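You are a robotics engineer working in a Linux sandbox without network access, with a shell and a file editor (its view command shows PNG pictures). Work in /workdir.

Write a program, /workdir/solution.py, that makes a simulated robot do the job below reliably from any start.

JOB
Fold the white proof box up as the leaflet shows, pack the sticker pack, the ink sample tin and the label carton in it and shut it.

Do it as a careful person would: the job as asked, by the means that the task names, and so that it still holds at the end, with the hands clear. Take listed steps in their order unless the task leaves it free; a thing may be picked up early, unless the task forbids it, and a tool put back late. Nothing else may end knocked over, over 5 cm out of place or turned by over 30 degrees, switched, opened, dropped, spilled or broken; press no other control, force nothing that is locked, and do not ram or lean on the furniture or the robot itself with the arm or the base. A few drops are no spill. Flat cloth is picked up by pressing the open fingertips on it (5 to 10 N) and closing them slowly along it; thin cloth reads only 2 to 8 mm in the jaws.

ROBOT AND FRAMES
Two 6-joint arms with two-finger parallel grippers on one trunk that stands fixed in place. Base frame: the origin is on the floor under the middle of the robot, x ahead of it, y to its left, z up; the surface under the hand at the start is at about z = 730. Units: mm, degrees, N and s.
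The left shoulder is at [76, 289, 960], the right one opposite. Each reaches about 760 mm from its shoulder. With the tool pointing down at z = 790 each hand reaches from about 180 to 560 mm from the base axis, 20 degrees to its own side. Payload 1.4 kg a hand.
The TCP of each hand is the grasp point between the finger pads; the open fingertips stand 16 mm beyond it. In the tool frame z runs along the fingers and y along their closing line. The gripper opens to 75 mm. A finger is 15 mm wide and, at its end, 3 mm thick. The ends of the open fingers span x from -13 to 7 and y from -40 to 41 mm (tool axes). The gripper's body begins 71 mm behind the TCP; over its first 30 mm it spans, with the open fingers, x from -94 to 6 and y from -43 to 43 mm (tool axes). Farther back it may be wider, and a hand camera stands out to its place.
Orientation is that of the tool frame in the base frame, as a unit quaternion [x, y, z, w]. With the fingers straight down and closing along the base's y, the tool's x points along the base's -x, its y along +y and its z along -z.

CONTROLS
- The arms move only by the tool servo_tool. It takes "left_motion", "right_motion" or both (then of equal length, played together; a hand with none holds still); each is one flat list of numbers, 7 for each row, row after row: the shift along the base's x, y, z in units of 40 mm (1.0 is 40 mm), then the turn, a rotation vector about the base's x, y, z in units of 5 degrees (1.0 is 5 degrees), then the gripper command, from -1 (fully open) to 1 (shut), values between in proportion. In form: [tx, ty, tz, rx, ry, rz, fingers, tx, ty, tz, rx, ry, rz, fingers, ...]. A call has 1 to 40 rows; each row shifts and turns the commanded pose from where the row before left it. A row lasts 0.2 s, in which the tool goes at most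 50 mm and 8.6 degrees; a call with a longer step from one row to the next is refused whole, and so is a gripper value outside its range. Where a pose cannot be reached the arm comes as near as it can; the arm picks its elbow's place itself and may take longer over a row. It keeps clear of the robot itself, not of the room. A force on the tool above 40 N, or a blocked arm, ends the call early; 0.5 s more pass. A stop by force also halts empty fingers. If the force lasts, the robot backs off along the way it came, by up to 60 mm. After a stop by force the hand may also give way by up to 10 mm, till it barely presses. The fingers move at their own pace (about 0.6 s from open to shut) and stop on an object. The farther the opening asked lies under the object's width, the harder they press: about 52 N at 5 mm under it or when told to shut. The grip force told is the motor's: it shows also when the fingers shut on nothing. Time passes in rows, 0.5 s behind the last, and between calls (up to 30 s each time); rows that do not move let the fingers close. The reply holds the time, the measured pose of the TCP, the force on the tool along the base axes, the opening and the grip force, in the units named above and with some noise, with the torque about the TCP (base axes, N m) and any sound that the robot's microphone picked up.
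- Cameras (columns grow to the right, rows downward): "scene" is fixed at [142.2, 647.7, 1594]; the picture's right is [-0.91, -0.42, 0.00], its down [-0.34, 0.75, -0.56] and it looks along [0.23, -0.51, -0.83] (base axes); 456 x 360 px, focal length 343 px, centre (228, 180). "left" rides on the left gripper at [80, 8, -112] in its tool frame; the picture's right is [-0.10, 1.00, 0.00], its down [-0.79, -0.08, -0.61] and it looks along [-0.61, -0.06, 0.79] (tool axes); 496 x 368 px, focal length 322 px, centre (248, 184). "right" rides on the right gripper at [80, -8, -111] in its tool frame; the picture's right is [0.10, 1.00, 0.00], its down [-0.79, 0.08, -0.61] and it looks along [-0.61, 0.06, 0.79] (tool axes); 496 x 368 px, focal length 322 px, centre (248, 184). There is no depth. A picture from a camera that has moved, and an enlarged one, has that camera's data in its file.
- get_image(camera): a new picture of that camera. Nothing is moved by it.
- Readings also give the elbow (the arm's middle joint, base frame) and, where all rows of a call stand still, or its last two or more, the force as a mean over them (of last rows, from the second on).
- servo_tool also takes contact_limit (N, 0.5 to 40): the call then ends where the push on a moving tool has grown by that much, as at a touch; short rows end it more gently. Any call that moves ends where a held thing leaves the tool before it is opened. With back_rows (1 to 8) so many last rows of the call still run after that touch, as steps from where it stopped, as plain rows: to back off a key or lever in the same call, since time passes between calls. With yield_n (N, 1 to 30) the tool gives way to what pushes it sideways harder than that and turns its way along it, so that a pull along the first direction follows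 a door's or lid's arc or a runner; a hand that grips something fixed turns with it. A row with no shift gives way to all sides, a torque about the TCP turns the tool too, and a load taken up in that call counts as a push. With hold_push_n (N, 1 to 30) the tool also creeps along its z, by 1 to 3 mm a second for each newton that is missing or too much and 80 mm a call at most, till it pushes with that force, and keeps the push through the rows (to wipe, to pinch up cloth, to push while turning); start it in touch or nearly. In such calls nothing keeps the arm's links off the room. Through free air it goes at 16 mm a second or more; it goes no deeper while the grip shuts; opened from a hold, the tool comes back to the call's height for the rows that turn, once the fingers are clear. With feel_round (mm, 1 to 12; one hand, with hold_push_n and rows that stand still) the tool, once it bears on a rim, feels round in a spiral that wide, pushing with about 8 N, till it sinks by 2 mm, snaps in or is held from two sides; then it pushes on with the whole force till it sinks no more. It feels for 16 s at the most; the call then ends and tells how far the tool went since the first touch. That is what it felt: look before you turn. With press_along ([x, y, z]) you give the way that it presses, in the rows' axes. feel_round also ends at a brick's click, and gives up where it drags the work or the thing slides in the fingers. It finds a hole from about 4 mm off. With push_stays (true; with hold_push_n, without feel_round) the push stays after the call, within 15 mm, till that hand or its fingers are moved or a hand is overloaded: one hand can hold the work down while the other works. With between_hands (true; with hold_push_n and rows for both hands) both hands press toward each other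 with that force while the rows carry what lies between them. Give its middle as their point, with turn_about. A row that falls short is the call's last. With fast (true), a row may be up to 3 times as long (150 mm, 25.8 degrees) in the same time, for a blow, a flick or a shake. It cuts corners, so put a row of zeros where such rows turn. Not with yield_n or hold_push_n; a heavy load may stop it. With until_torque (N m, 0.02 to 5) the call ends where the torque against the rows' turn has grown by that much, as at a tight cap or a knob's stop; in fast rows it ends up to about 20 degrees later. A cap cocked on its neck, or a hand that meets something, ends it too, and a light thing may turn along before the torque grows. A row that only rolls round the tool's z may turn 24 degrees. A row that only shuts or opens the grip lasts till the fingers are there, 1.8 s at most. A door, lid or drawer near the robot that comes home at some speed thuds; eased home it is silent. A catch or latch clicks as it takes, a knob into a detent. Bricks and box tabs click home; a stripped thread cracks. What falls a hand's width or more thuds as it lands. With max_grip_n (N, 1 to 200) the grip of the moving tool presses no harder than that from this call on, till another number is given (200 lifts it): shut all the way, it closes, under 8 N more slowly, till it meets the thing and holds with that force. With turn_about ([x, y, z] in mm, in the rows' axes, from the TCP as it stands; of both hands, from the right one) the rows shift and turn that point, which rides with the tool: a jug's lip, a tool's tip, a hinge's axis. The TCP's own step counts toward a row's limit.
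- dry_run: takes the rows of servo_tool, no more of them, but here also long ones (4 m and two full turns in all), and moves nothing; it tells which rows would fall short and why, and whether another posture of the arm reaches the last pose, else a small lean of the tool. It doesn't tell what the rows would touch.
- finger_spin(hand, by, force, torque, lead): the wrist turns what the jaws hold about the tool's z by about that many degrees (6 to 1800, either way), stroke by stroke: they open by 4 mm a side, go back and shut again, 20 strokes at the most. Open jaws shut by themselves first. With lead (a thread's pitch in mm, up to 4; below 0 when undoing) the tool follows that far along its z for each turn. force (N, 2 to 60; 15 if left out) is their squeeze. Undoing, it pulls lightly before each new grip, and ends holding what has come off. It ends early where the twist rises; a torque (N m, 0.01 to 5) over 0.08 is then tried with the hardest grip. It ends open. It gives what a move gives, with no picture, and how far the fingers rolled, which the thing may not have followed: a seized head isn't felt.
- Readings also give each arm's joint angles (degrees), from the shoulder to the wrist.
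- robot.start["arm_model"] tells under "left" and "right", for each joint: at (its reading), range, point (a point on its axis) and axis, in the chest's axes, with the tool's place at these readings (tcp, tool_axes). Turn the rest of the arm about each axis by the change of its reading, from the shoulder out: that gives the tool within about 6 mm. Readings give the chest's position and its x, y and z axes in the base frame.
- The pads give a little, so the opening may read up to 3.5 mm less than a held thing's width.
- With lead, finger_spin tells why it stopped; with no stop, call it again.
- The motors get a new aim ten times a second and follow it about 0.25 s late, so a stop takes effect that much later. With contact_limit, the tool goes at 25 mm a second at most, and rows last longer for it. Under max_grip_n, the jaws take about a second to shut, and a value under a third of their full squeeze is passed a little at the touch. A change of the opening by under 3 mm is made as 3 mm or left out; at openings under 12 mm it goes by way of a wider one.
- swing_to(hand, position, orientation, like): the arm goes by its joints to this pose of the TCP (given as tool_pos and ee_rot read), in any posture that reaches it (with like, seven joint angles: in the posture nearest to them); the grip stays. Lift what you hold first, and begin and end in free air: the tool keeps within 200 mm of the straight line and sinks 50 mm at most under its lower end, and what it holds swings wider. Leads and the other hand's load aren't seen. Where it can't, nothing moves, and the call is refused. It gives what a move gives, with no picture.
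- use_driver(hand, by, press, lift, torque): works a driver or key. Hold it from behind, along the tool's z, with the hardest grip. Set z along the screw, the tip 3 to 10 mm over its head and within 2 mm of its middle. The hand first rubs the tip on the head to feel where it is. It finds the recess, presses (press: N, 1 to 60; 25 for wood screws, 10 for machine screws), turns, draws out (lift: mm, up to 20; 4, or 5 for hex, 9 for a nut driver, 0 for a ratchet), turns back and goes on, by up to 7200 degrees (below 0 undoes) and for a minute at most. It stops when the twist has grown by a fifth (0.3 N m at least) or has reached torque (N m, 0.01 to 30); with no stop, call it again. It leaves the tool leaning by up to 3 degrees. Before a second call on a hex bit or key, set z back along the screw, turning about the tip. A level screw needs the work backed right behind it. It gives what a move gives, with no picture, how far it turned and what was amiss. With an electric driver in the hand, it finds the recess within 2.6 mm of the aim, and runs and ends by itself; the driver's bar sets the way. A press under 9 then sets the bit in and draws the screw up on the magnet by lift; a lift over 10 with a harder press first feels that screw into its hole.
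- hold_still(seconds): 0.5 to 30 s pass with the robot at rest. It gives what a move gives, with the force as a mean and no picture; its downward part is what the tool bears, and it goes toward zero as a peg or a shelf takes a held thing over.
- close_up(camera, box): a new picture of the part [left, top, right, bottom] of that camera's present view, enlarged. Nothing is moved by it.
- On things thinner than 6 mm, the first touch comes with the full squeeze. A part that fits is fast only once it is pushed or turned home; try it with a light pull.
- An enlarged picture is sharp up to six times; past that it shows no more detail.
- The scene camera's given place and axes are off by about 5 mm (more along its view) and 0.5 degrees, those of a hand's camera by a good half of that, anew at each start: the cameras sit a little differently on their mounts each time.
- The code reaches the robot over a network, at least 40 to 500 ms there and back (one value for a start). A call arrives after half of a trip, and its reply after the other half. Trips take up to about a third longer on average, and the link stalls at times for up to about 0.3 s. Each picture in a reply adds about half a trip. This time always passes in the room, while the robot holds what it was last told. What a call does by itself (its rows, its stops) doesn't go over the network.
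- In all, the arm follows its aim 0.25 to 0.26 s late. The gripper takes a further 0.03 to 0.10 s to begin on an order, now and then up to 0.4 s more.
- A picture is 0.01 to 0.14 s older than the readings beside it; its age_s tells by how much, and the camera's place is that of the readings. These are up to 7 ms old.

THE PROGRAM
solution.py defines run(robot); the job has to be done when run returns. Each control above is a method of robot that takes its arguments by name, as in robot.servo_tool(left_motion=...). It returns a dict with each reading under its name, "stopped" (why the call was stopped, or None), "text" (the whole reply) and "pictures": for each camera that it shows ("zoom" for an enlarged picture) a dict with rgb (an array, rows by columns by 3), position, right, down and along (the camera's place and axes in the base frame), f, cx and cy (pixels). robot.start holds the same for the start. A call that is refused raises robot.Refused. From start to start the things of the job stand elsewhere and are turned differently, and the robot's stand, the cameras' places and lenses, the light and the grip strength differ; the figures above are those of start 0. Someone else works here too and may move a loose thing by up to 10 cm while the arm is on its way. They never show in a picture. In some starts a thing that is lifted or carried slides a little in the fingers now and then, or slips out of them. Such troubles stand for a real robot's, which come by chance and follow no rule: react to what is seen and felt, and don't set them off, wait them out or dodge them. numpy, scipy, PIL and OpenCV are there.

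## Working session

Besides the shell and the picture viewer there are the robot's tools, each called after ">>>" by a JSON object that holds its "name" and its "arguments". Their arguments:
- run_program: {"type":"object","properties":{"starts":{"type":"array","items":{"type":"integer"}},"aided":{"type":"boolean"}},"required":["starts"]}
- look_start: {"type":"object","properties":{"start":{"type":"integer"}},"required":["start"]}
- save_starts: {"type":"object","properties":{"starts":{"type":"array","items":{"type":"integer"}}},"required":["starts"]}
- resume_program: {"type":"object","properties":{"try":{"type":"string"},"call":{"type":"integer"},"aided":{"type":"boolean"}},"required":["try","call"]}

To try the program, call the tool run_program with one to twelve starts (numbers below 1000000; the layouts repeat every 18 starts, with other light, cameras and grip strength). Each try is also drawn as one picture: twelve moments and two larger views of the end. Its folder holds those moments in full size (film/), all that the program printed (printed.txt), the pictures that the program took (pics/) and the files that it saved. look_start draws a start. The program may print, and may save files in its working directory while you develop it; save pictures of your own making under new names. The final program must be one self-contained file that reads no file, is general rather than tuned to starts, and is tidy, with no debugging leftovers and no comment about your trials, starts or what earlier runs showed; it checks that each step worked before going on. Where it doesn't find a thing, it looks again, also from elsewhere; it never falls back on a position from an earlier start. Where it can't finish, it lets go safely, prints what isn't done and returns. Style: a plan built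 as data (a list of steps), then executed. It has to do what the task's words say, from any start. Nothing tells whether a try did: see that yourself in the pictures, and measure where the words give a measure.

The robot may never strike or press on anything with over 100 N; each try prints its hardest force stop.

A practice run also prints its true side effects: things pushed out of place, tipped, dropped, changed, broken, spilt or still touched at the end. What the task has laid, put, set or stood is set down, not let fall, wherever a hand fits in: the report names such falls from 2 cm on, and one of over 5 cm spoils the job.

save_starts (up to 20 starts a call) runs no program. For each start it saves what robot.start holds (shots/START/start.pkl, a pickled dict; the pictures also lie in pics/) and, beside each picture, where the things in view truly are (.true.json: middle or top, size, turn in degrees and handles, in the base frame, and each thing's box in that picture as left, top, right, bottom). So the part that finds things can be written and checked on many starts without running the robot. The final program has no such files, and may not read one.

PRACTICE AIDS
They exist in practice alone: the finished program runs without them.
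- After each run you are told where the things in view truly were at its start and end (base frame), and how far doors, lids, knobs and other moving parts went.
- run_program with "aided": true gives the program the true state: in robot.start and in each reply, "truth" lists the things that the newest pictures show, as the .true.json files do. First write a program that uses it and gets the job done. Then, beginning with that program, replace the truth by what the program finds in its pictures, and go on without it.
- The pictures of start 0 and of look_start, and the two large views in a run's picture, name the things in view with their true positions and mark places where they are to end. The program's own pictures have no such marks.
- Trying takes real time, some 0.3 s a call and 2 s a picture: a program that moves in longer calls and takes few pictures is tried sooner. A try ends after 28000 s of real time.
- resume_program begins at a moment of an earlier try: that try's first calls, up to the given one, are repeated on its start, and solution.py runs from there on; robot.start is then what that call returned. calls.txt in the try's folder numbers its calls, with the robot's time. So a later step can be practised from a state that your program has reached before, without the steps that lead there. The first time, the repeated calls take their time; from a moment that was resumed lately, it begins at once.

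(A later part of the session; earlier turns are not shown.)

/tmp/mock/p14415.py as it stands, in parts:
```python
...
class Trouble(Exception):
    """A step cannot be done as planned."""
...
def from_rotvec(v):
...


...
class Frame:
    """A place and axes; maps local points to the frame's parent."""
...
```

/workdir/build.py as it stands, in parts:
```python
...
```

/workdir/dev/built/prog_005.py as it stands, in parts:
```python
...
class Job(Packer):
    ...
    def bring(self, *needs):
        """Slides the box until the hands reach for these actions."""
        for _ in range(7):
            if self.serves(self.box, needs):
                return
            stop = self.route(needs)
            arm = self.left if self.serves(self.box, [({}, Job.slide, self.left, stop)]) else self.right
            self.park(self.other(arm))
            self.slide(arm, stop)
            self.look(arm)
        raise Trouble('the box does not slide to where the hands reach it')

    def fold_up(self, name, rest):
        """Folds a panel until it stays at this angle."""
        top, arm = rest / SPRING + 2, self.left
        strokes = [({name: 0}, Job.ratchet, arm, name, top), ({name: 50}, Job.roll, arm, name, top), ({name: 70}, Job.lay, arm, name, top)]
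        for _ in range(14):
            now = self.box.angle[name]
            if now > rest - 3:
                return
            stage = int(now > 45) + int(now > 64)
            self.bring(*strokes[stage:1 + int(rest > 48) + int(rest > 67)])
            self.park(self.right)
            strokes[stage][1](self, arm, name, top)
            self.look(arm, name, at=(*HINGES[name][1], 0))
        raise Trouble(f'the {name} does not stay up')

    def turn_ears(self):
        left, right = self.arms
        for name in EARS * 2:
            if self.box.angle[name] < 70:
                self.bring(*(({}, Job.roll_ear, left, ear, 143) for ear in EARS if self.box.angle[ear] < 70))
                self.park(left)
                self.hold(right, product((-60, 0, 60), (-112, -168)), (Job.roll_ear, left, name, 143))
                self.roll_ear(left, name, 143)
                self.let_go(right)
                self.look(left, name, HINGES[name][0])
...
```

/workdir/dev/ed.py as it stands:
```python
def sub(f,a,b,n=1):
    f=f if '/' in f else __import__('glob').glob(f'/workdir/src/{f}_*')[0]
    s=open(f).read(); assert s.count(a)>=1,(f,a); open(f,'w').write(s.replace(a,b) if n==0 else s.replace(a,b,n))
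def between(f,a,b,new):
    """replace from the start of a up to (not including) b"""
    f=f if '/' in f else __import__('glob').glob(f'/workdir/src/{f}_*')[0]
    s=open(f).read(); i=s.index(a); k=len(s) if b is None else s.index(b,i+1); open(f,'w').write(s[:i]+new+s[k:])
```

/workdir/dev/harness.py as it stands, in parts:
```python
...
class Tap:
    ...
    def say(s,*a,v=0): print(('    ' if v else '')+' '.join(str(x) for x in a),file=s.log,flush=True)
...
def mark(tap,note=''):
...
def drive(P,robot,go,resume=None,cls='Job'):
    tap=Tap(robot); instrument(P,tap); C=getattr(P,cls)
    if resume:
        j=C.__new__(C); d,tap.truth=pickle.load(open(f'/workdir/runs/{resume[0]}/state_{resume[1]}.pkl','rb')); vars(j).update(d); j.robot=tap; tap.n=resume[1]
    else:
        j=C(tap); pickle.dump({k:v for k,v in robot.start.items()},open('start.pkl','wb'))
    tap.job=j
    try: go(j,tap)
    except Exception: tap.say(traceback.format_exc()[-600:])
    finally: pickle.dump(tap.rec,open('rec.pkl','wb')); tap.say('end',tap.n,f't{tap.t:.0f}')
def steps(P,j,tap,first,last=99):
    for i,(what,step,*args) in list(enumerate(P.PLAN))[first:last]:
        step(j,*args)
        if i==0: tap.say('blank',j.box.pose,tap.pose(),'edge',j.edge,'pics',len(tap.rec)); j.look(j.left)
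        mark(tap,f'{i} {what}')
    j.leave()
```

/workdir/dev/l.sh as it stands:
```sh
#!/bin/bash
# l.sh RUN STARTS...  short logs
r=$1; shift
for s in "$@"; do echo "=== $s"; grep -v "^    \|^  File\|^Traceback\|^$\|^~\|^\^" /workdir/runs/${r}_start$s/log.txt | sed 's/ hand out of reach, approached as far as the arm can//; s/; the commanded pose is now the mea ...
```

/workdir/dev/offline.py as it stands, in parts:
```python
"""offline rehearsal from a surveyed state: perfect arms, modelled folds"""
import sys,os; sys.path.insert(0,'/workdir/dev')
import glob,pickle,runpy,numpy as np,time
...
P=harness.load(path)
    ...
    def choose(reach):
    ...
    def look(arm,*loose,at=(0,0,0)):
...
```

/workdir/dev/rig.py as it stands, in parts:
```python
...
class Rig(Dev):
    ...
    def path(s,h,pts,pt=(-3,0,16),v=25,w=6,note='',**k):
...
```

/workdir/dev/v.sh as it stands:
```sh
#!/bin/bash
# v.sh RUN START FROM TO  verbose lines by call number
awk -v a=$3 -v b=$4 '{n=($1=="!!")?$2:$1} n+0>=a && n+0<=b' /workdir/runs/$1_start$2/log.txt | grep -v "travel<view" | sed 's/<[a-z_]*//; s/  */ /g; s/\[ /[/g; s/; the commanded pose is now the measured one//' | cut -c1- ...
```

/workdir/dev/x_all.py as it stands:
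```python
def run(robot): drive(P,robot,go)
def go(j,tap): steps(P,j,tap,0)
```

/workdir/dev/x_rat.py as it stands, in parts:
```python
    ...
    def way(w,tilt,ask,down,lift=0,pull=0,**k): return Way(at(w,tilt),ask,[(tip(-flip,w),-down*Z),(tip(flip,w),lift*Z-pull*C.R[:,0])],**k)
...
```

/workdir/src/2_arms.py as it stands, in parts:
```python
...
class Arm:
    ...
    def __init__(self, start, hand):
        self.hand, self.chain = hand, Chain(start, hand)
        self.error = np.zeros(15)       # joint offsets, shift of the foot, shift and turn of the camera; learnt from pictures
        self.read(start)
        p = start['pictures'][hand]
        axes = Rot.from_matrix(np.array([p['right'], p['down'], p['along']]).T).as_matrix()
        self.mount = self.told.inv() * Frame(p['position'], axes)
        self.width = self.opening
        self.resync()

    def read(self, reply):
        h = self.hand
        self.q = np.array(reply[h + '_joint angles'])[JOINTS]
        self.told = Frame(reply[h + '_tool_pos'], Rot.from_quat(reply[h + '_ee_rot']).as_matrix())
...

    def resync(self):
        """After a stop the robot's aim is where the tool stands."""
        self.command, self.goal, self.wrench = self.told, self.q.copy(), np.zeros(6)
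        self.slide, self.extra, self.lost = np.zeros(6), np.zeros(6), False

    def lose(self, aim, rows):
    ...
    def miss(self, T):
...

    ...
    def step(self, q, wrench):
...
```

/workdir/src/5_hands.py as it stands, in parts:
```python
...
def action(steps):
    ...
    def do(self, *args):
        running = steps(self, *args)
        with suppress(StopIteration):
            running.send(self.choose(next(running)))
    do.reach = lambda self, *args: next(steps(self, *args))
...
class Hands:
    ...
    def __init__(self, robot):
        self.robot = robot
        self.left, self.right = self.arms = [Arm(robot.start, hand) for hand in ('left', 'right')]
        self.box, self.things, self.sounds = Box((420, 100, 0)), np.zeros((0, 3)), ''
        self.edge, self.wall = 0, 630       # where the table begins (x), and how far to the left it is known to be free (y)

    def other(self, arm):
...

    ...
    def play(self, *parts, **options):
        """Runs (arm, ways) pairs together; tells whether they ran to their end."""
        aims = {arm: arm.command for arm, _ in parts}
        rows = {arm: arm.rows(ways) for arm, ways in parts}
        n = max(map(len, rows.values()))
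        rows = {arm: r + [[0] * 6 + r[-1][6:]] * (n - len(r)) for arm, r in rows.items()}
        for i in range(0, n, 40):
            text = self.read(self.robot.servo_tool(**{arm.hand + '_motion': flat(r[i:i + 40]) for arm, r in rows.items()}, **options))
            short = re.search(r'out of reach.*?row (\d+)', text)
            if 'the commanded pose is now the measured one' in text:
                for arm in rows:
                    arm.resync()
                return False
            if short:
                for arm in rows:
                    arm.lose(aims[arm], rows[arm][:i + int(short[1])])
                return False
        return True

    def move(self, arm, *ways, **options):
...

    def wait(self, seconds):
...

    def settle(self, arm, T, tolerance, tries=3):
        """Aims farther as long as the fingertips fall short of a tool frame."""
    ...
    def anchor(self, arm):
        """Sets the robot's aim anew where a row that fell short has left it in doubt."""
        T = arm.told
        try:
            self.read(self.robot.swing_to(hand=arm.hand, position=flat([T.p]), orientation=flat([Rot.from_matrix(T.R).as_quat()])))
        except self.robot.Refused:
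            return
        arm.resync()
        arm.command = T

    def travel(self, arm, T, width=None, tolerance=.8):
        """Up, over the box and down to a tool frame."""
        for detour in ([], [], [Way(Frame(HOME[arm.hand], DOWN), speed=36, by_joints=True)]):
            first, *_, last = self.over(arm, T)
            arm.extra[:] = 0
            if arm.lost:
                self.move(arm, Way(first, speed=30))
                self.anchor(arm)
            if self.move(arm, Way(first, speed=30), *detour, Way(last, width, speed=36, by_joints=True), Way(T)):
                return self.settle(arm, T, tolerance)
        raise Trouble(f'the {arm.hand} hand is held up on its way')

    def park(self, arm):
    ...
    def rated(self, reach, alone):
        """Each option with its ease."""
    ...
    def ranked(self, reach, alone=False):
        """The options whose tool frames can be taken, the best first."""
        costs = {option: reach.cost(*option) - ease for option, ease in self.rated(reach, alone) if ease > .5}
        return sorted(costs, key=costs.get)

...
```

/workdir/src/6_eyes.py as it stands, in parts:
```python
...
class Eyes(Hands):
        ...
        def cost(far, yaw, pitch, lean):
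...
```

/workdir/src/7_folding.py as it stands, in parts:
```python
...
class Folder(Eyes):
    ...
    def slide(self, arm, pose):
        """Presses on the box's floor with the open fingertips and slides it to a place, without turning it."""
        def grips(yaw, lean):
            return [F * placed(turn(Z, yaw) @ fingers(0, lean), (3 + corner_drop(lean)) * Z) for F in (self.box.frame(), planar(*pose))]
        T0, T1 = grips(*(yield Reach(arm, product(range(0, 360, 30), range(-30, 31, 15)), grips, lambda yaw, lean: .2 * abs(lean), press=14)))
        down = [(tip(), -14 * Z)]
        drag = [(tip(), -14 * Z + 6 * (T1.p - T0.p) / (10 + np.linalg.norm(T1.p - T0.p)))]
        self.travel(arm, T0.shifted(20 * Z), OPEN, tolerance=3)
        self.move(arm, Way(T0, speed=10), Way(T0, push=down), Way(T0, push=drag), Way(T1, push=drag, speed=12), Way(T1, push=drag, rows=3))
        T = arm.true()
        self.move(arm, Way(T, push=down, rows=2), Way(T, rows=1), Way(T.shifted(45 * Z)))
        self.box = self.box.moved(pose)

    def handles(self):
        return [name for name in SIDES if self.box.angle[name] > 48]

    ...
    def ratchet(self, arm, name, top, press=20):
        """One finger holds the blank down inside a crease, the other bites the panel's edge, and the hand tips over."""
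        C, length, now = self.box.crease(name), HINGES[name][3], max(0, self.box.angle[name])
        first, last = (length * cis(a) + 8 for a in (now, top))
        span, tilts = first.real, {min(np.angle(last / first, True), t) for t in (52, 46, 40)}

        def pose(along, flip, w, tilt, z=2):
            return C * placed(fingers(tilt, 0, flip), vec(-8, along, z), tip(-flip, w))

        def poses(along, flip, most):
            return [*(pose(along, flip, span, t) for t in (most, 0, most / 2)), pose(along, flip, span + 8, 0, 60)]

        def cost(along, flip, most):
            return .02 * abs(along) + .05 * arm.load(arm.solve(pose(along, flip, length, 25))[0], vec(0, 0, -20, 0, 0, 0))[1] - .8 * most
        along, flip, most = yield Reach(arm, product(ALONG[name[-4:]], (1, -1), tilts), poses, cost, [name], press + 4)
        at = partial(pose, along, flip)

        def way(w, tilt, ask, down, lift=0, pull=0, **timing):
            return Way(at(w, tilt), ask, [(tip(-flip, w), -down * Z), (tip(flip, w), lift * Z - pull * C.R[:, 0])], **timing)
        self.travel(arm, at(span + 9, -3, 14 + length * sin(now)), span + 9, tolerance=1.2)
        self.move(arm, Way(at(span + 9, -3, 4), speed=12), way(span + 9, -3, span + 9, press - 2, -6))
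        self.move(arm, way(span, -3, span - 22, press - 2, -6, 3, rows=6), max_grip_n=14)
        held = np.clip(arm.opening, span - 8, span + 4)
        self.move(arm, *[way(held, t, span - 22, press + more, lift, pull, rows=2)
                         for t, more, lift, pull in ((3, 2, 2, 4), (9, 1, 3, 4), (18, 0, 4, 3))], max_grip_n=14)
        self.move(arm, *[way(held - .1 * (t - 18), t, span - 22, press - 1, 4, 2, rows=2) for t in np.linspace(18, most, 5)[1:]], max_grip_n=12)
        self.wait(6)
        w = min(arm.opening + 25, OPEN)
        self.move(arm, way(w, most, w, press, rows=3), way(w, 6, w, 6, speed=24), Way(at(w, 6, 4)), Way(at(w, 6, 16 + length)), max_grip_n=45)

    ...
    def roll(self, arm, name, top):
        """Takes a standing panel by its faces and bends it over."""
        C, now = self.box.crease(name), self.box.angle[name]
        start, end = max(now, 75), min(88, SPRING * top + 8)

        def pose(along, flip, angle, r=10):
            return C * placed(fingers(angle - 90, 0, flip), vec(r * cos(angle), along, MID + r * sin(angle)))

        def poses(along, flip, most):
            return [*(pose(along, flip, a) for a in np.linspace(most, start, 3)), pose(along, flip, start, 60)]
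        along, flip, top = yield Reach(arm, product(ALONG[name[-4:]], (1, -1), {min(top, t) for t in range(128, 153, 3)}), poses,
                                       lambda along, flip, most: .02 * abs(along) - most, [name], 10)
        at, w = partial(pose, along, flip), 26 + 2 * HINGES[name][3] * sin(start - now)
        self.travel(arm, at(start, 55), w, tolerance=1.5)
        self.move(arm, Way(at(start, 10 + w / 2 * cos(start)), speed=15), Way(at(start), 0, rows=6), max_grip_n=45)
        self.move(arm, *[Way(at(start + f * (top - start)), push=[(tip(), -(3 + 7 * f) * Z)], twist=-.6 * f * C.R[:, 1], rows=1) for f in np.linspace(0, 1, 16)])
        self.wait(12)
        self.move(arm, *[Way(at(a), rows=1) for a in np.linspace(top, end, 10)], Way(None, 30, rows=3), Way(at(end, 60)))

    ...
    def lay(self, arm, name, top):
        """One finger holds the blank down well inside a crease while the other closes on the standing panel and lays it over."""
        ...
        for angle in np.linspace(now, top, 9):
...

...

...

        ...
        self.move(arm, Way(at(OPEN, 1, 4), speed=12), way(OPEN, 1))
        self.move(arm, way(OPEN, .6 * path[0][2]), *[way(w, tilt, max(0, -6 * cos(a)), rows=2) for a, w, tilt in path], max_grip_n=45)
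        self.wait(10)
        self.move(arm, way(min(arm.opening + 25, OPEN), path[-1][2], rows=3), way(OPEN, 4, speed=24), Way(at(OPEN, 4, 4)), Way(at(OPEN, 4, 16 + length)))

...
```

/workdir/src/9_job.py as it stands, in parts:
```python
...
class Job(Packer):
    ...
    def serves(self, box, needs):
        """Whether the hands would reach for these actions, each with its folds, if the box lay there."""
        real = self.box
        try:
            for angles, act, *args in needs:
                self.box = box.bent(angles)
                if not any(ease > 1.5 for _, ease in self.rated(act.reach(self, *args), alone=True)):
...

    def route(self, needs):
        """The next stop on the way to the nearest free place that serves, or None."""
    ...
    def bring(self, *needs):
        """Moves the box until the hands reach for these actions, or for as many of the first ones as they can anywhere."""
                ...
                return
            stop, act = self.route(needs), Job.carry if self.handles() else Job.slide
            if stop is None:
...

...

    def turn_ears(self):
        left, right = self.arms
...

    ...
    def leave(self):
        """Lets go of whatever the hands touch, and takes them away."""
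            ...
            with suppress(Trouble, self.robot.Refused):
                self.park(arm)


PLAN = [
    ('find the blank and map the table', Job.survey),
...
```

```bash
cd /workdir; N=45 dev/l.sh 077 9 | cut -c1-130; grep -h "travel\|settle" runs/079_start13/log.txt runs/078_start13/log.txt | grep -v view | sed 's/<[a-z_]*//; s/  */ /g; s/\[ /[/g' | cut -c1-150 | head -24
```

```text
=== 9
 route ['ratchet', 'roll', 'lay'] [416.9 238.9 -19.8] -> [380. 280. -19.8] 2s
 slide[0,0] p30 [386.4 269.6 -22. ] e[-0.4 1.4 0.4] s0.98
 !! 146 ratchet<fold_up stopped in row 8 (left hand): the arm was blocked (hand on something outside)
 ratchet[0,-1,52] p32 [384.6 270.1 -22.3] e[0. 0.3 0.3] s0.98 RS=5(6)
 ratchet[0,-1,52] p34 [372.9 275.7 -23.8] e[-0.2 0.1 0.4] s0.98 RS=9(9)
 ratchet[0,-1,52] p36 [359.6 284.4 -24.4] e[0.5 0. 0.3] s0.97
 ratchet[0,-1,52] p38 [346.7 293. -24.9] e[0.7 0. 0.3] s0.95
 ratchet[0,-1,52] p40 [334.8 301. -25.6] e[ 1.2 -0.1 0.3] s0.94
 !! 241 ratchet<fold_up stopped in row 4 (left hand): the held thing left the tool
 ratchet[0,-1,52] p42 [326.9 305.3 -25.2] e[0.9 0.2 0.4] s0.94
 ratchet[0,-1,52] p44 [317.1 310.1 -25. ] e[1. 0. 0.2] s0.94 RS=29(30)
 ratchet[20,-1,52] p46 [307.2 315.7 -25.4] e[-0.5 1. -0. ] s0.85 RS=56(59)
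 roll[40,-1,146] p48 [317.4 316.6 -25.7] e[0.6 0.4 0.2] s0.75 RS=87(87) RFE=-2(-9) RBE=-0(-9)
== 306 t501 1 stand the right side up
 route ['ratchet', 'roll', 'lay'] [317.4 316.6 -25.7] -> [400. 280. -22.5] 1s
 carry[1,0,1,0] p49 [392.1 283.4 -22. ] e[-0.4 0.7 0.4] s0.81 RFE=-6(-9) RBE=-1(-9)
 ratchet[-40,1,40] p51 [393. 279.8 -22.7] e[-1.2 -2.1 -0.1] s0.84 LS=9(8) RBE=-0(-9)
 !! 344 ratchet<fold_up stopped in row 6 (left hand): the force on the tool passed its limit at 40 N
 ratchet[-40,1,40] p53 [398.5 280.9 -22.5] e[-0.2 0.6 0.1] s0.94 RBE=-1(-9)
 ratchet[-20,1,40] p55 [409.7 278. -22.9] e[-0.4 1.2 0.1] s0.93 LS=21(20) RBE=-1(-9)
 ratchet[20,-1,46] p57 [426.6 275.4 -22.6] e[-0.5 1.8 0.3] s0.90 LS=24(24) RBE=-2(-9)
 route ['ratchet', 'roll', 'lay'] [426.6 275.4 -22.6] -> [400. 280. -22.5] 1s
 carry[1,0,1,0] p58 [425.9 274.2 -22.7] e[-1.2 0.6 0.3] s0.91 RBE=-1(-9)
 route ['ratchet', 'roll', 'lay'] [425.9 274.2 -22.7] -> [400. 280. -22.5] 1s
 carry[1,0,1,0] p59 [417.2 276.9 -23.5] e[-1.2 0.3 0.2] s0.90 RBE=-0(-9)
 ratchet[40,1,40] p61 [423.7 272.4 -24.4] e[-2. -1.5 0.1] s0.82 LS=36(35) RBE=-1(-9)
 route ['ratchet', 'roll', 'lay'] [423.7 272.4 -24.4] -> [400. 280. -22.5] 1s
 carry[1,0,1,0] p62 [423.9 274.6 -24.2] e[-1.8 0.8 0.3] s0.91 RBE=-1(-9)
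 route ['ratchet', 'roll', 'lay'] [423.9 274.6 -24.2] -> [400. 280. -22.5] 1s
 carry[1,0,1,0] p63 [422.8 274.4 -24.5] e[-1.5 0.8 0.2] s0.92 RBE=-0(-9)
 route ['ratchet', 'roll', 'lay'] [422.8 274.4 -24.5] -> [400. 280. -22.5] 1s
 carry[1,0,1,0] p64 [415. 277.4 -25.1] e[-1.5 0.5 0.3] s0.90 RBE=-1(-9)
 ratchet[40,1,40] p66 [421.8 278.6 -24.9] e[0.1 1.5 0.1] s0.86 LS=56(56) RBE=-1(-9)
 roll[40,1,128] p68 [418.3 276.5 -25.2] e[-0.2 0.7 0.2] s0.90 LS=73(72) RBE=-2(-9)
 lay[40,-1] p70 [421. 276.6 -24.7] e[0.1 1.5 0.3] s0.90 RBE=-3(-9)
 lay[40,-1] p72 [424.7 275.5 -24.2] e[-0.1 1.6 0.2] s0.90 RBE=-3(-9)
 route ['lay'] [424.7 275.5 -24.2] -> [400. 280. -22.5] 0s
 carry[0,0,1,0] p73 [400.6 278. -22.5] e[-0.8 -0.1 0.1] s0.85 RBE=-2(-9)
 lay[0,-1] p75 [403.8 278.9 -22.2] e[-0. 1.5 0.3] s0.89 RBE=-3(-9)
 lay[20,-1] p77 [407.6 277.6 -22. ] e[-0. 1.3 0.3] s0.89 WT=-4(-0) RBE=-3(-9)
 lay[20,-1] p79 [411. 277.1 -21.7] e[0. 2. 0.2] s0.90 WT=-4(-0) RBE=-3(-9)
 lay[20,-1] p81 [414.9 275.9 -21.5] e[0.4 1.8 0.3] s0.90 WT=-4(-0) RBE=-3(-9)
 lay[20,-1] p83 [416.2 274.7 -21.4] e[-0.1 0.7 0.3] s0.90 FW=4(0) WT=-4(-0) RBE=-3(-9)
prog.Trouble: the left side does not stay up
end 646 t1180
 119 travel l [116.7 -40.7 14.2] miss [0.4 -0.7 -0.1] w 65.6 F [1. 1. 1.] dq [0. -0.2 0.4 -0.5 -0.1 -0.1]
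 133 travel l [131.7 -42.6 30.1] miss [-0.4 -2.6 -1.9] w 0.0 F [-6. 3. 1.] dq [0.3 0.1 0.2 -0.5 -0. 0.2]
 134 settle l [132. -40.8 30.9] miss [-0.1 -0.8 -1.1] w 0.0 F [2. -1. 0.] dq [0.1 0. 0.2 -0.3 -0. 0.2]
 144 travel l [115.7 -41.5 13.8] miss [-0.5 -1.5 1.2] w 65.3 F [-1. 0. 1.] dq [0.2 -0.1 -0. 0.1 -0. 0.1]
 145 settle l [116. -40.7 13.4] miss [-0.2 -0.7 0.8] w 65.3 F [-2. 0. 1.] dq [0.1 -0.1 0.1 0. -0. 0.1]
 159 travel l [132.6 -39.7 27.6] miss [0.5 0.3 -4.4] w 3.5 F [4. -3. -0.] dq [-0. 0.2 0.6 -1. -0. 0.1]
 160 settle l [131.4 -38.9 27. ] miss [-0.8 1.1 -5. ] w 0.0 F [0. 1. -0.] dq [-0. 0.2 0.7 -0.8 0.1 0.1]
 161 settle l [129.1 -39. 29. ] miss [-3. 1. -3.] w 0.0 F [2. -1. -1.] dq [0.1 0.2 0.2 0.3 0.1 0.2]
 162 settle l [130.7 -39.7 32. ] miss [-1.4 0.3 0. ] w 0.0 F [-2. 0. -0.] dq [0.1 0.2 -0.5 0.7 0.1 -0.2]
 172 travel l [115.9 -41. 12.6] miss [-0.2 -0.9 0. ] w 65.3 F [-5. 2. 2.] dq [0.1 -0.4 0.8 -0.8 -0.1 -0.3]
 186 travel l [132.2 -38.5 29.2] miss [0.1 1.5 -2.8] w 25.9 F [3. -2. -0.] dq [-0.2 -0.1 0.8 -0.8 -0. 0.1]
 187 settle l [130.5 -39.1 29.2] miss [-1.6 0.9 -2.8] w 0.0 F [1. 1. -1.] dq [-0.1 -0.1 0.8 -0.5 -0.1 0.1]
 188 settle l [133. -41. 32.7] miss [0.9 -1. 0.7] w 0.0 F [-8. 4. 0.] dq [0. 0.2 -0.6 0.3 -0.1 0.1]
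 198 travel l [-17.9 -168.1 13. ] miss [-2.9 -1.4 0.3] w 62.7 F [-5. 6. 1.] dq [0.4 -1.1 2.2 -1.3 0. 0.3]
 199 settle l [-15.9 -165.4 8.7] miss [-0.9 1.3 -4. ] w 62.7 F [-7. 6. 1.] dq [-0. 0.4 0.3 -0.2 0. 0.2]
 200 settle l [-14.3 -166.8 11.9] miss [0.7 -0. -0.9] w 62.7 F [-4. 4. 0.] dq [-0. 0.6 -0.9 0.5 0. -0.2]
 214 travel l [-17.2 -182.3 28.4] miss [-2.2 -0.8 -3.7] w 0.0 F [-5. 4. 1.] dq [0.4 0.2 0.4 -0.4 0.4 0.3]
 215 settle l [-16. -181.7 29.4] miss [-1. -0.2 -2.7] w 0.0 F [-0. 0. 0.] dq [0.1 0.1 0.4 -0.4 0. 0.2]
 120 travel l [76.3 -59.8 14.2] miss [-0.2 0.2 -1.8] w 59.5 F [0. 1. 1.] dq [-0. -0. 0.5 -0.6 -0. 0.3]
 121 settle l [74.9 -59.6 13.5] miss [-1.6 0.4 -2.5] w 59.5 F [2. -1. 0.] dq [0.1 0.1 0.5 -0.3 -0. -0.2]
 122 settle l [75.9 -59.7 15.1] miss [-0.6 0.3 -0.9] w 59.5 F [-3. 3. -0.] dq [-0. 0.1 0.1 -0. -0.1 -0.2]
 123 settle l [75.9 -60.6 15.5] miss [-0.7 -0.6 -0.5] w 59.5 F [-4. 2. 0.] dq [0.1 0.2 -0.2 0.2 -0.1 -0.2]
 155 travel l [77.3 -0.6 16.7] miss [0.8 -0.6 0.7] w 60.2 F [-0. 0. 2.] dq [-0. -0.2 0.1 -0.2 -0.1 0.1]
 156 settle l [76.6 -0.4 15.4] miss [0.1 -0.4 -0.6] w 60.2 F [-2. 1. 0.] dq [0.1 0. 0.1 -0.2 0.1 0.1]
```

```bash
cd /workdir; grep -n "carry" runs/077_start9/log.txt | sed 's/<[a-z_]*//; s/  */ /g; s/\[ /[/g' | cut -c1-130 | sed -n 6,24p; dev/v.sh 077 9 395 404; grep -n "roll" runs/077_start9/log.txt | sed 's/<[a-z_]*//; s/  */ /g; s/\[ /[/g' | grep -v route | cut -c1-130 | head -20
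```

```text
274: 402 carry l [111.7 2.2 54.1] miss [16.8 2.2 20.8] w 0.0 F [-2. -0. 0.]
275: 403 carry l [85.2 -4.7 89.5] miss [12.7 1.1 18.4] w 23.9 F [-2. 0. -1.]
278: carry[1,0,1,0] p58-58 t686 [425.9 274.2 -22.7] e[-1.2 0.6 0.3] s0.91 RBE=-1(-9)
281: 409 travel l [107.6 4. 68.7] miss [9.8 4. -2.5] w 26.0 F [0. 1. 2.]
285: 413 carry l [107.5 2.3 51.5] miss [13.1 2.3 18.1] w 0.0 F [-1. 0. 0.]
286: 414 carry l [78.2 -2.5 87.4] miss [6.5 1.8 16.2] w 24.1 F [-1. -0. -2.]
289: carry[1,0,1,0] p59-59 t706 [417.2 276.9 -23.5] e[-1.2 0.3 0.2] s0.90 RBE=-0(-9)
310: 442 travel l [107.3 4.3 69.6] miss [9.5 4.3 -1.6] w 26.0 F [-0. -0. 1.]
314: 446 carry l [105.4 1.3 50.8] miss [11.1 1.3 17.4] w 0.0 F [-3. -0. 1.]
315: 447 carry l [82. 1.1 89.3] miss [8.9 0.6 18.1] w 23.9 F [3. 0. -1.]
318: carry[1,0,1,0] p62-62 t761 [423.9 274.6 -24.2] e[-1.8 0.8 0.3] s0.91 RBE=-1(-9)
321: 453 travel l [105.8 4.7 70.6] miss [8.8 4.7 -0.7] w 26.0 F [1. -0. 1.]
325: 457 carry l [103.4 1.7 47.2] miss [9.4 1.7 13.8] w 0.0 F [2. 0. 2.]
326: 458 carry l [78.1 -1.6 82.3] miss [5.1 0.4 11. ] w 23.9 F [3. 1. -1.]
329: carry[1,0,1,0] p63-63 t781 [422.8 274.4 -24.5] e[-1.5 0.8 0.2] s0.92 RBE=-0(-9)
332: 464 travel l [107.1 4.5 69.6] miss [9.2 4.5 -1.6] w 26.0 F [-0. 1. 1.]
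336: 468 carry l [107.5 2.6 50.6] miss [13. 2.6 17.2] w 0.0 F [-1. -0. 1.]
337: 469 carry l [82.3 0.3 85.1] miss [7.5 1.3 13.9] w 23.9 F [-1. -1. -2.]
340: carry[1,0,1,0] p64-64 t800 [415. 277.4 -25.1] e[-1.5 0.5 0.3] s0.90 RBE=-1(-9)
 398 travel l [109.2 3.9 73.2] miss [10.4 3.9 2.1] w 26.0 F [-2. -1. 1.]
 399 settle l [105.3 3.6 64.3] miss [6.5 3.6 -6.8] w 26.0 F [6. 0. -1.]
 400 settle l [112.5 2. 80.2] miss [13.7 2. 9.1] w 26.0 F [-4. -0. -1.]
 401 settle l [112.3 2. 81.1] miss [13.4 2. 10. ] w 26.0 F [2. 1. -1.]
 402 carry l [111.7 2.2 54.1] miss [16.8 2.2 20.8] w 0.0 F [-2. -0. 0.]
 403 carry l [85.2 -4.7 89.5] miss [12.7 1.1 18.4] w 23.9 F [-2. 0. -1.]
181: 291 travel l [100.9 39. 50.7] miss [-4.8 -1. -3.9] w 57.3 F [-1. 0. 1.]
185: 295 roll l [91.1 43.9 21.7] miss [-3. 3.9 10.5] w 2.1 F [-3. -3. 4.]
186: 296 roll l [78.9 46. 8.8] miss [-4.3 6. 1.7] w 3.1 F [-0. -0. 11.]
187: 298 roll l [95.6 41. 70.7] miss [2.1 1. 9.2] w 30.0 F [-1. 0. -2.]
192: roll[40,-1,146] p47-48 t501 [317.4 316.6 -25.7] e[0.6 0.4 0.2] s0.75 RS=87(87) RFE=-2(-9) RBE=-0(-9)
364: 501 travel l [-98.4 -36.4 52.9] miss [7.4 3.6 -1.7] w 58.0 F [1. 1. 1.]
368: 505 roll l [-81.4 -33.7 22.6] miss [12.7 6.3 11.4] w 2.1 F [-1. 1. 6.]
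369: 506 roll l [-60.4 -33.8 22.5] miss [25. 6.2 13.1] w 2.1 F [2. 1. 10.]
370: 508 roll l [-93.5 -36.6 70.1] miss [0.2 3.4 8.6] w 30.0 F [1. 0. -2.]
375: roll[40,1,128] p67-68 t870 [418.3 276.5 -25.2] e[-0.2 0.7 0.2] s0.90 LS=73(72) RBE=-2(-9)
```

```bash
cd /workdir; grep -h "down\|pinch\| t10\|^right\|^inner" runs/079_start13/log.txt | sed 's/  */ /g; s/\[ /[/g' | cut -c1-130; dev/v.sh 077 16 155 172;  dev/v.sh 077 11 345 356
```

```text
right side -40 -1 t0 -3 in 18 out 6 grip 14 [352.2 57.2 -11.1] 0
 down a0.0 w65.6 sq0 F23 in [-9.6 2.3] out [56. -1.3] box [0. 0.1] s0.76
 pinch a0.7 w57.0 sq14 F21 in [-9.4 2.6] out [47.6 -0.4] box [1.1 0.2] s0.78
 t10 a15.7 w56.3 sq10 F14 in [-9. 2.2] out [46.4 12.2] box [0.6 0.3] s0.78
right side -40 -1 t0 -6 in 12 out 12 grip 14 [351.8 58.4 -10.8] -1
 down a0.0 w65.0 sq0 F23 in [-9.4 2.1] out [55.5 -1.7] box [0.6 -1.3] s0.82
 pinch a0.9 w56.6 sq14 F20 in [-9. 2.6] out [47.5 -0.2] box [2.1 -1.4] s0.85
 t10 a15.8 w56.0 sq11 F14 in [-8.8 2.7] out [46.3 12.7] box [1.8 -1.2] s0.79
right side -40 -1 t0 -6 in 14 out 10 grip 8 [352.3 58.4 -10.6] -1
 down a0.2 w65.0 sq0 F25 in [-9.5 2.3] out [55.3 -1.5] box [0.1 -1.4] s0.77
 pinch a0.7 w56.6 sq10 F20 in [-9. 2.6] out [47.5 -0.5] box [1.9 -1.4] s0.78
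 t10 a15.4 w56.0 sq8 F18 in [-8.6 2. ] out [46.6 11.7] box [1.9 -1.5] s0.79
inner wall -15 -1 t0 -6 in 14 out 10 grip 8 [353.7 57.5 -10.3] 0
 down a-0.0 w62.4 sq0 F24 in [-6.8 -2.7] out [55.5 -5.3] box [0.6 -0.4] s0.73
 pinch a0.1 w52.5 sq9 F22 in [-6.9 0.5] out [45.6 -2.1] box [2.3 -0.5] s0.90
 t10 a6.9 w51.8 sq6 F18 in [-6.8 -1.2] out [44.4 6.8] box [2.3 -0.5] s0.67
 156 travel l [110.6 0.8 7.2] miss [-5.7 0.8 -9. ] w 65.8 F [0. 1. 0.]
 157 settle l [106.5 -0.8 2.7] miss [-9.7 -0.9 -13.4] w 65.8 F [3. 1. -1.]
 158 settle l [115.4 0.3 16.3] miss [-0.9 0.2 0.1] w 65.8 F [2. 0. -0.]
 159 ratchet l [117.5 3.8 -3.8] miss [1.3 3.8 -4.1] w 65.8 F [1. 0. 21.]
 160 ratchet l [110.5 3.5 -4.6] miss [-1.3 3.5 -5.1] w 52.8 F [2. 1. 22.]
 161 ratchet l [103.4 2.9 4.6] miss [-5.3 2.9 -5.6] w 39.8 F [2. -1. 8.]
 162 ratchet l [82.4 2.4 7. ] miss [-16.4 2.4 -14.5] w 34.8 F [4. -1. 8.]
 164 ratchet l [112.6 0. 75.9] miss [-0.8 -0. 8.1] w 59.6 F [1. 0. -2.]
 349 travel l [-118.8 -0.2 11.4] miss [-2.6 -0.2 -0.9] w 65.2 F [-1. 3. 2.]
 350 settle l [-116.9 -0.4 10.7] miss [-0.6 -0.3 -1.6] w 65.2 F [0. 0. 2.]
 351 settle l [-116.6 0.9 10.7] miss [-0.4 0.9 -1.6] w 65.2 F [-0. -0. 1.]
 352 settle l [-116.2 1.6 10.6] miss [0.1 1.6 -1.7] w 65.2 F [-1. 4. 1.]
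 353 ratchet l [-122.6 4.4 -6.3] miss [-6.3 4.4 -6.5] w 65.2 F [-0. -1. 21.]
 354 ratchet l [-116.9 5.6 -5.9] miss [-5.1 5.7 -6.5] w 52.1 F [-4. -1. 21.]
 355 ratchet l [-108. 5. 3.7] miss [0.3 5. -6.4] w 36.9 F [1. -3. 12.]
 356 ratchet l [-100.7 4.1 9.2] miss [-0.1 4.2 -10.5] w 33.0 F [-4. 2. 12.]
```

```bash
cd /workdir; cat > /tmp/e.py <<'EOF'
import sys; sys.path.insert(0,'/workdir/dev')
from ed import *
# re-anchor after any stop
sub('2','''    def resync(self):
        """After a stop the robot's aim is where the tool stands."""
        self.command, self.goal, self.wrench = self.told, self.q.copy(), np.zeros(6)
        self.slide, self.extra, self.lost = np.zeros(6), np.zeros(6), False
''','''    def resync(self, lost=False):
        """After a stop the robot's aim is about where the tool stands."""
        self.command, self.goal, self.wrench = self.told, self.q.copy(), np.zeros(6)
        self.slide, self.extra, self.lost = np.zeros(6), np.zeros(6), lost
''')
sub('2','''        self.resync()
        for row in np.array(rows):
            aim = Frame(aim.p + 40 * row[:3], from_rotvec(5 * row[3:6]) @ aim.R)
        self.command, self.lost = aim, True
''','''        self.resync(True)
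        for row in np.array(rows):
            aim = Frame(aim.p + 40 * row[:3], from_rotvec(5 * row[3:6]) @ aim.R)
        self.command = aim
''')
sub('5','''                for arm in rows:
                    arm.resync()
                return False''','''                for arm in rows:
                    arm.resync(True)
                return False''')
sub('5','''"""Sets the robot's aim anew where a row that fell short has left it in doubt."""''','''"""Sets the robot's aim anew where a stop has left it in doubt."""''')
sub('5','''                return self.settle(arm, T, tolerance)
        raise''','''                arm.lost |= arm.miss(T) > 9
                return self.settle(arm, T, tolerance)
        raise''')
sub('5','''        self.edge, self.wall = 0, 630 ''','''        self.chosen, self.failed = None, []     # the option that was last chosen, and those that have led nowhere
        self.edge, self.wall = 0, 630 ''')
sub('5','''        costs = {option: reach.cost(*option) - ease for option, ease in self.rated(reach, alone) if ease > .5}''',
'''        costs = {option: reach.cost(*option) - ease + 6 * self.failed.count(option) for option, ease in self.rated(reach, alone) if ease > .5}''')
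sub('5','''            running.send(self.choose(next(running)))''','''            self.chosen = self.choose(next(running))
            running.send(self.chosen)''')
# slower strokes
between('7','''        self.move(arm, *[way(held, t, span - 22, press + more''','''        w = min(arm.opening + 25, OPEN)
        self.move(arm, way(w, most''','''        stages = [(0, 0, -2, 4), (3, 2, 2, 4), (6, 1, 2, 4), (10, 1, 3, 4), (14, 0, 4, 3), *((t, 0, 4, 2) for t in np.linspace(18, most, 7))]
        for tilt, more, lift, pull in stages:
            w = held - .1 * max(0, tilt - 18)
            if not self.move(arm, way(w, tilt, span - 22, press + more, lift, pull, rows=2), max_grip_n=14 - 2 * (tilt > 18)) or arm.opening < w - 13:
                break
        else:
            self.wait(6)
''')
sub('7','way(w, most, w, press, rows=3), way(w, 6, w, 6, speed=24)','way(w, tilt, w, press, rows=3), way(w, 6, w, 6, speed=14)')
sub('7','''rows=1) for f in np.linspace(0, 1, 16)])''','''rows=1) for f in np.linspace(0, 1, 30)])''')
sub('7','''*[Way(at(a), rows=1) for a in np.linspace(top, end, 10)]''','''*[Way(at(a), rows=1) for a in np.linspace(top, end, 16)]''')
sub('7','''max(0, -6 * cos(a)), rows=2) for a, w, tilt in path]''','''max(0, -6 * cos(a)), rows=3) for a, w, tilt in path]''')
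sub('7','''way(OPEN, 4, speed=24), Way(at(OPEN, 4, 4))''','''way(OPEN, 4, speed=14), Way(at(OPEN, 4, 4))''')
sub('7','''self.box.angle[name] > 48]''','''self.box.angle[name] > 55]''')
sub('7','''        """Presses on the box's floor with the open fingertips and slides it to a place, without turning it."""
''','''        """Presses on the box's floor with the open fingertips and slides it to a place, without turning it."""
        pose = np.r_[pose[:2], self.box.pose[2]]

''')
between('9','''            stop, act = self.route(needs)''','''    def turn_ears''','''            stop = self.route(needs)
            if stop is None:
                needs = needs[:-1]
                continue
            ways = [({}, act, arm, self.box.pose + part * (stop - self.box.pose))
                    for act in (Job.carry, Job.slide) for part in (1, .5) for arm in self.arms]
            _, act, arm, stop = next((way for way in ways if self.serves(self.box, [way])), ways[-1])
            self.park(self.other(arm))
            act(self, arm, stop)
            self.look(arm)
        raise Trouble('the box does not come to where the hands reach it')

    def fold_up(self, name, rest):
        """Folds a panel until it stays at this angle."""
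        top, arm, more = rest / SPRING + 2, self.left, 6
        strokes = [({name: 0}, Job.ratchet, arm, name, top), ({name: 50}, Job.roll, arm, name, top), ({name: 70}, Job.lay, arm, name, top)]
        for tries in range(12):
            now = self.box.angle[name]
            if now > rest - 3 - tries / 3:
                return
            stage = int(now > 45) + int(now > 64)
            self.bring(*strokes[stage:1 + int(rest > 48) + int(rest > 67)])
            self.park(self.right)
            strokes[stage][1](self, arm, name, min(top + more * (stage == 2), 174))
            self.look(arm, name, at=(*HINGES[name][1], 0))
            more += (stage == 2) * min(12, (rest - self.box.angle[name]) / SPRING)
            if self.box.angle[name] < now + 5 and stage < 2:
                self.failed.append(self.chosen)
        raise Trouble(f'the {name} does not stay up')

''')
EOF
python3 /tmp/e.py; grep -n "OutOfReach" src/*.py | wc -l; sed -n 1,60p dev/offline.py
```

```text
4
"""offline rehearsal from a surveyed state: perfect arms, modelled folds"""
import sys,os; sys.path.insert(0,'/workdir/dev')
import glob,pickle,runpy,numpy as np,time
os.makedirs('/tmp/mock',exist_ok=True); os.chdir('/tmp/mock')
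import harness
code='\n\n'.join(open(f).read() for f in sorted(glob.glob('/workdir/src/[0-9]*.py'))); path=f'/tmp/mock/p{os.getpid()}.py'; open(path,'w').write(code)
P=harness.load(path)
def rehearse(s,go):
    f=sorted(glob.glob(f'/workdir/dev/states/{s}.pkl'))[0]
    d,truth=pickle.load(open(f,'rb')); j=P.Job.__new__(P.Job); vars(j).update(d); j.list_things()
    class M:
        class Refused(Exception): pass
        def servo_tool(s,**k):
            out=dict(stopped=None,text='heard: click',time=0)
            for a in j.arms:
                h=a.hand
                for r in np.reshape(k.get(h+'_motion',[]),(-1,7)): assert np.linalg.norm(r[:3])*40<=50 and np.linalg.norm(r[3:6])*5<=8.6 and abs(r[6])<=1,r
                q=a.goal; T=a.chain.links(q)[0]
                out.update({h+'_tool_pos':T.p,h+'_ee_rot':P.Rot.from_matrix(T.R).as_quat(),h+'_joint angles':np.insert(q,2,0),h+'_contact_force':[0,0,0],h+'_gripper_width':max(a.width,j.held),h+'_wrist_torque':[0,0,0],h+'_gripper_force':0})
            return out
        def swing_to(s,**k): return s.servo_tool()
        def dry_run(s,**k): return dict(text='',stopped=None)
        def hold_still(s,seconds): return s.servo_tool()
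    j.robot=M(); j.held=0; j.shoot=lambda arm:None; out=[]; st=dict(op='',o=None)
    def choose(reach):
        name=reach.poses.__qualname__.split('.')[1]; reach=reach._replace(options=list(reach.options))
        try: o=P.Hands.choose(j,reach)
        except P.Trouble: out.append(f'WHY {name} '+harness.why(P,j,reach)); raise
        if name!='peer':
            st.update(op=name,o=o); e=next(j.rated(reach._replace(options=[o]),False))[1]
            if name not in('slide','carry'): out.append(name[:9]+(f'{o[-1]:.0f}' if name in('ratchet','roll') else str(o[:3]).replace(' ','') if name in('transfer',) else '')+(f'!{e:.0f}' if e<3 else ''))
        return o
    j.choose=choose
    def look(arm,*loose,at=(0,0,0)):
        [j.peer(arm,j.box.frame()(at),*v) for v in P.VIEWS[:1+bool(loose)]]; op,o=st['op'],st['o']; A={}
        if op in('slide','carry'): out.append(op[0]+'>%s%.0f,%.0f,%.0f'%(arm.hand[0],*j.box.pose))
        elif op=='ratchet':
            n=loose[0]; L=P.HINGES[n][3]; f=L*P.cis(j.box.angle[n])+8; t=np.angle(f,True)+o[-1]; A={n:.59*(t+np.degrees(np.arcsin(8*P.sin(t)/L)))}
        elif op=='roll': A={loose[0]:.59*o[-1]}
        elif op=='lay': A={loose[0]:87}
        elif op=='roll_ear': A={loose[0]:83}
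        elif op in('press_top','roll_front'): A={k:90 for k in('front wall','wall top','inner wall','left side','right side','left front ear','right front ear')}
        elif op=='lift_lid': A={'back wall':6,'lid':9}
        elif op=='swing_lid': A={'back wall':20,'lid':32}
        elif op=='stand_back_wall': A={'back wall':44,'lid':30}
        j.box=j.box.bent(A); st['op']=''
    j.look=look
    def spot(name,picture,most=0): j.held=P.ITEMS[name].width; j.list_things(); return True
    j.spot_item=spot
    t=time.time()
    try: go(j)
    except Exception as e:
        import traceback; out.append(repr(e)+str([f.line[:90] for f in traceback.extract_tb(e.__traceback__)[2:] if f.name not in ("do","move","play","rows","<dictcomp>")][-2:]) if isinstance(e,P.Trouble) else traceback.format_exc()[-700:])
    print(s,'edge%.0f'%j.edge,*out,'%.0fs'%(time.time()-t),flush=True)
if __name__=='__main__':
    def go(j):
        for what,step,*args in P.PLAN[1:]: step(j,*args)
    for s in sys.argv[1:]: rehearse(int(s),go)
```

```bash
cd /workdir; cat > /tmp/e.py <<'EOF'
import sys; sys.path.insert(0,'/workdir/dev')
from ed import *
sub('9','''        real = self.box
        try:''','''        real = self.box
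        if any(np.linalg.norm(box.pose - pose) < 25 for pose in self.shunned) and needs[0][1] not in (Job.carry, Job.slide):
            return False
        try:''')
between('9','PLAN = [',None,'''    def attempt(self, creases, step, *args):
        """Does a step; after trouble the hands let go, the box is looked at anew, and the step is begun again elsewhere."""
        self.failed, self.shunned = [], []
        for tries_left in (3, 2, 1, 0):
            try:
                if self.shunned and creases:
                    self.look(self.left, *creases)
                return step(self, *args)
            except (Trouble, self.robot.Refused) as trouble:
                if not tries_left:
                    raise
                print(f'Once more, since {trouble}')
                self.failed.append(self.chosen)
                self.shunned.append(self.box.pose)
                self.leave()


PLAN = [    # what is done, the creases that it works on, and how it is done
    ('find the blank and map the table', [], Job.survey),
    ('stand the right side up', ['right side'], Job.fold_up, 'right side', 86),
    ('stand the left side up', ['left side'], Job.fold_up, 'left side', 86),
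    ('turn the four ears in', SIDES + EARS, Job.turn_ears),
    ('roll the front wall over the ears and lock it', ['front wall', 'wall top', 'inner wall'], Job.lock_front),
    ('fold the left wing of the lid', ['left lid wing'], Job.fold_up, 'left lid wing', 89),
    ('fold the right wing of the lid', ['right lid wing'], Job.fold_up, 'right lid wing', 89),
    ('fold the flap of the lid', ['lid flap'], Job.fold_up, 'lid flap', 60),
    ('raise the back wall and the lid', ['back wall', 'lid'], Job.raise_lid),
    ('pack the three items', ['back wall', 'lid'], Job.pack),
    ('shut the lid and tuck its flap in', ['back wall', 'lid', 'lid flap'], Job.shut),
]


def run(robot):
    job = Job(robot)
    for done, (what, *how) in enumerate(PLAN):
        try:
            job.attempt(*how)
        except (Trouble, robot.Refused) as trouble:
            print(f'Stopped, since {trouble}. Not done:', '; '.join(what for what, *_ in PLAN[done:]))
            break
        print('Done:', what)
    job.leave()
''')
sub('9','''                self.park(arm)


    def attempt''','''                self.park(arm)

    def attempt''')
sub('5','''        self.edge, self.wall = 0, 630 ''','''        self.shunned = []                       # places of the box where a step has failed
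        self.edge, self.wall = 0, 630 ''')
sub('./dev/harness.py','''    for i,(what,step,*args) in list(enumerate(P.PLAN))[first:last]:
        step(j,*args)''','''    P.print=lambda *a: (tap.say('PRINT',*a),mark(tap,'trouble'))
    for i,(what,*how) in list(enumerate(P.PLAN))[first:last]:
        j.attempt(*how)''')
sub('./dev/harness.py','vars(j).update(d); j.robot=tap','vars(j).update(dict(failed=[],shunned=[],chosen=None),**d); j.robot=tap')
sub('./dev/offline.py','vars(j).update(d)','vars(j).update(dict(failed=[],shunned=[],chosen=None),**d)')
sub('./dev/offline.py','for what,step,*args in P.PLAN[1:]: step(j,*args)','for what,*how in P.PLAN[1:]: j.attempt(*how)')
EOF
python3 /tmp/e.py; nproc; (for s in 9 11 13 16; do timeout 500 python3 dev/offline.py $s & done; wait) 2>&1 | cut -c1-700
```

```text
2
13 edge190 s>l340,100,-11 ratchet52 ratchet52 roll140 c>l380,140,-15 ratchet40 ratchet40 ratchet40 roll134 lay hold roll_ear hold roll_ear hold roll_ear!2 hold!3 roll_ear ratchet37 c>l400,140,-8 hold roll_fron press_top ratchet40 ratchet40 ratchet40 roll128 lay c>l380,140,0 ratchet52 ratchet52 roll152 ratchet52 ratchet52 roll104 c>l380,120,0 hold_floo lift_lid swing_lid stand_bac transfer(0,-20,0) transfer(330,-30,0) transfer(0,-20,0) hold_fron close_lid press_lid 46s
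16 edge301 s>l380,260,-12 ratchet52 ratchet52 roll148 c>l400,260,-22 ratchet46 ratchet46 roll140!2 hold roll_ear hold roll_ear hold roll_ear!2 hold roll_ear ratchet37 c>l400,240,-8 hold roll_fron press_top c>l500,160,22 ratchet40 ratchet40 ratchet40 roll128 lay c>l500,160,30 ratchet52 ratchet52 roll152 ratchet52 ratchet52 roll104 c>l420,100,8 hold_floo lift_lid swing_lid stand_bac transfer(0,-20,0) transfer(0,-30,0)!2 transfer(0,-40,0) hold_fron close_lid press_lid 53s
Once more, since the left hand does not reach
Once more, since the left hand does not reach
11 edge187 ratchet52 ratchet52 roll143 c>l380,40,15 ratchet52 ratchet46 roll137!1 lay c>l400,120,-15 hold roll_ear hold roll_ear hold!3 roll_ear hold WHY roll_ear [ 1.  0. 88.] ik,room,trunk,other [ 7.6 60.  34.9 -2.3] [1 1 3 2] c>l360,120,-15 hold roll_ear ratchet37 c>l400,120,-8 hold roll_fron press_top!3 c>l400,80,-8 hold roll_fron press_top!3 ratchet40 ratchet40 ratchet40 roll128 lay c>l380,80,0 ratchet52 ratchet52 roll140 lay ratchet52 ratchet52 roll104 hold_floo lift_lid swing_lid stand_bac transfer(0,-10,0) transfer(0,-20,8) transfer(0,-10,0) hold_fron close_lid press_lid 55s
9 edge304 s>l380,280,-15 ratchet52 ratchet52 roll148!2 c>l400,280,-22 ratchet46 ratchet46 roll137!2 lay hold roll_ear hold roll_ear hold roll_ear hold roll_ear ratchet37 c>l420,240,-8 hold roll_fron press_top c>l520,240,38 ratchet40 ratchet40 ratchet40 roll134 lay c>l520,240,45 ratchet52 ratchet52 roll152 ratchet40 ratchet40 ratchet40 roll104 c>l420,120,8 hold_floo lift_lid swing_lid stand_bac!3 transfer(0,-30,0) transfer(30,-30,8) transfer(0,-20,0) hold_fron close_lid press_lid 56s
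```

```bash
cd /workdir; python3 build.py dev/x_all.py
```

```text
(no output)
```

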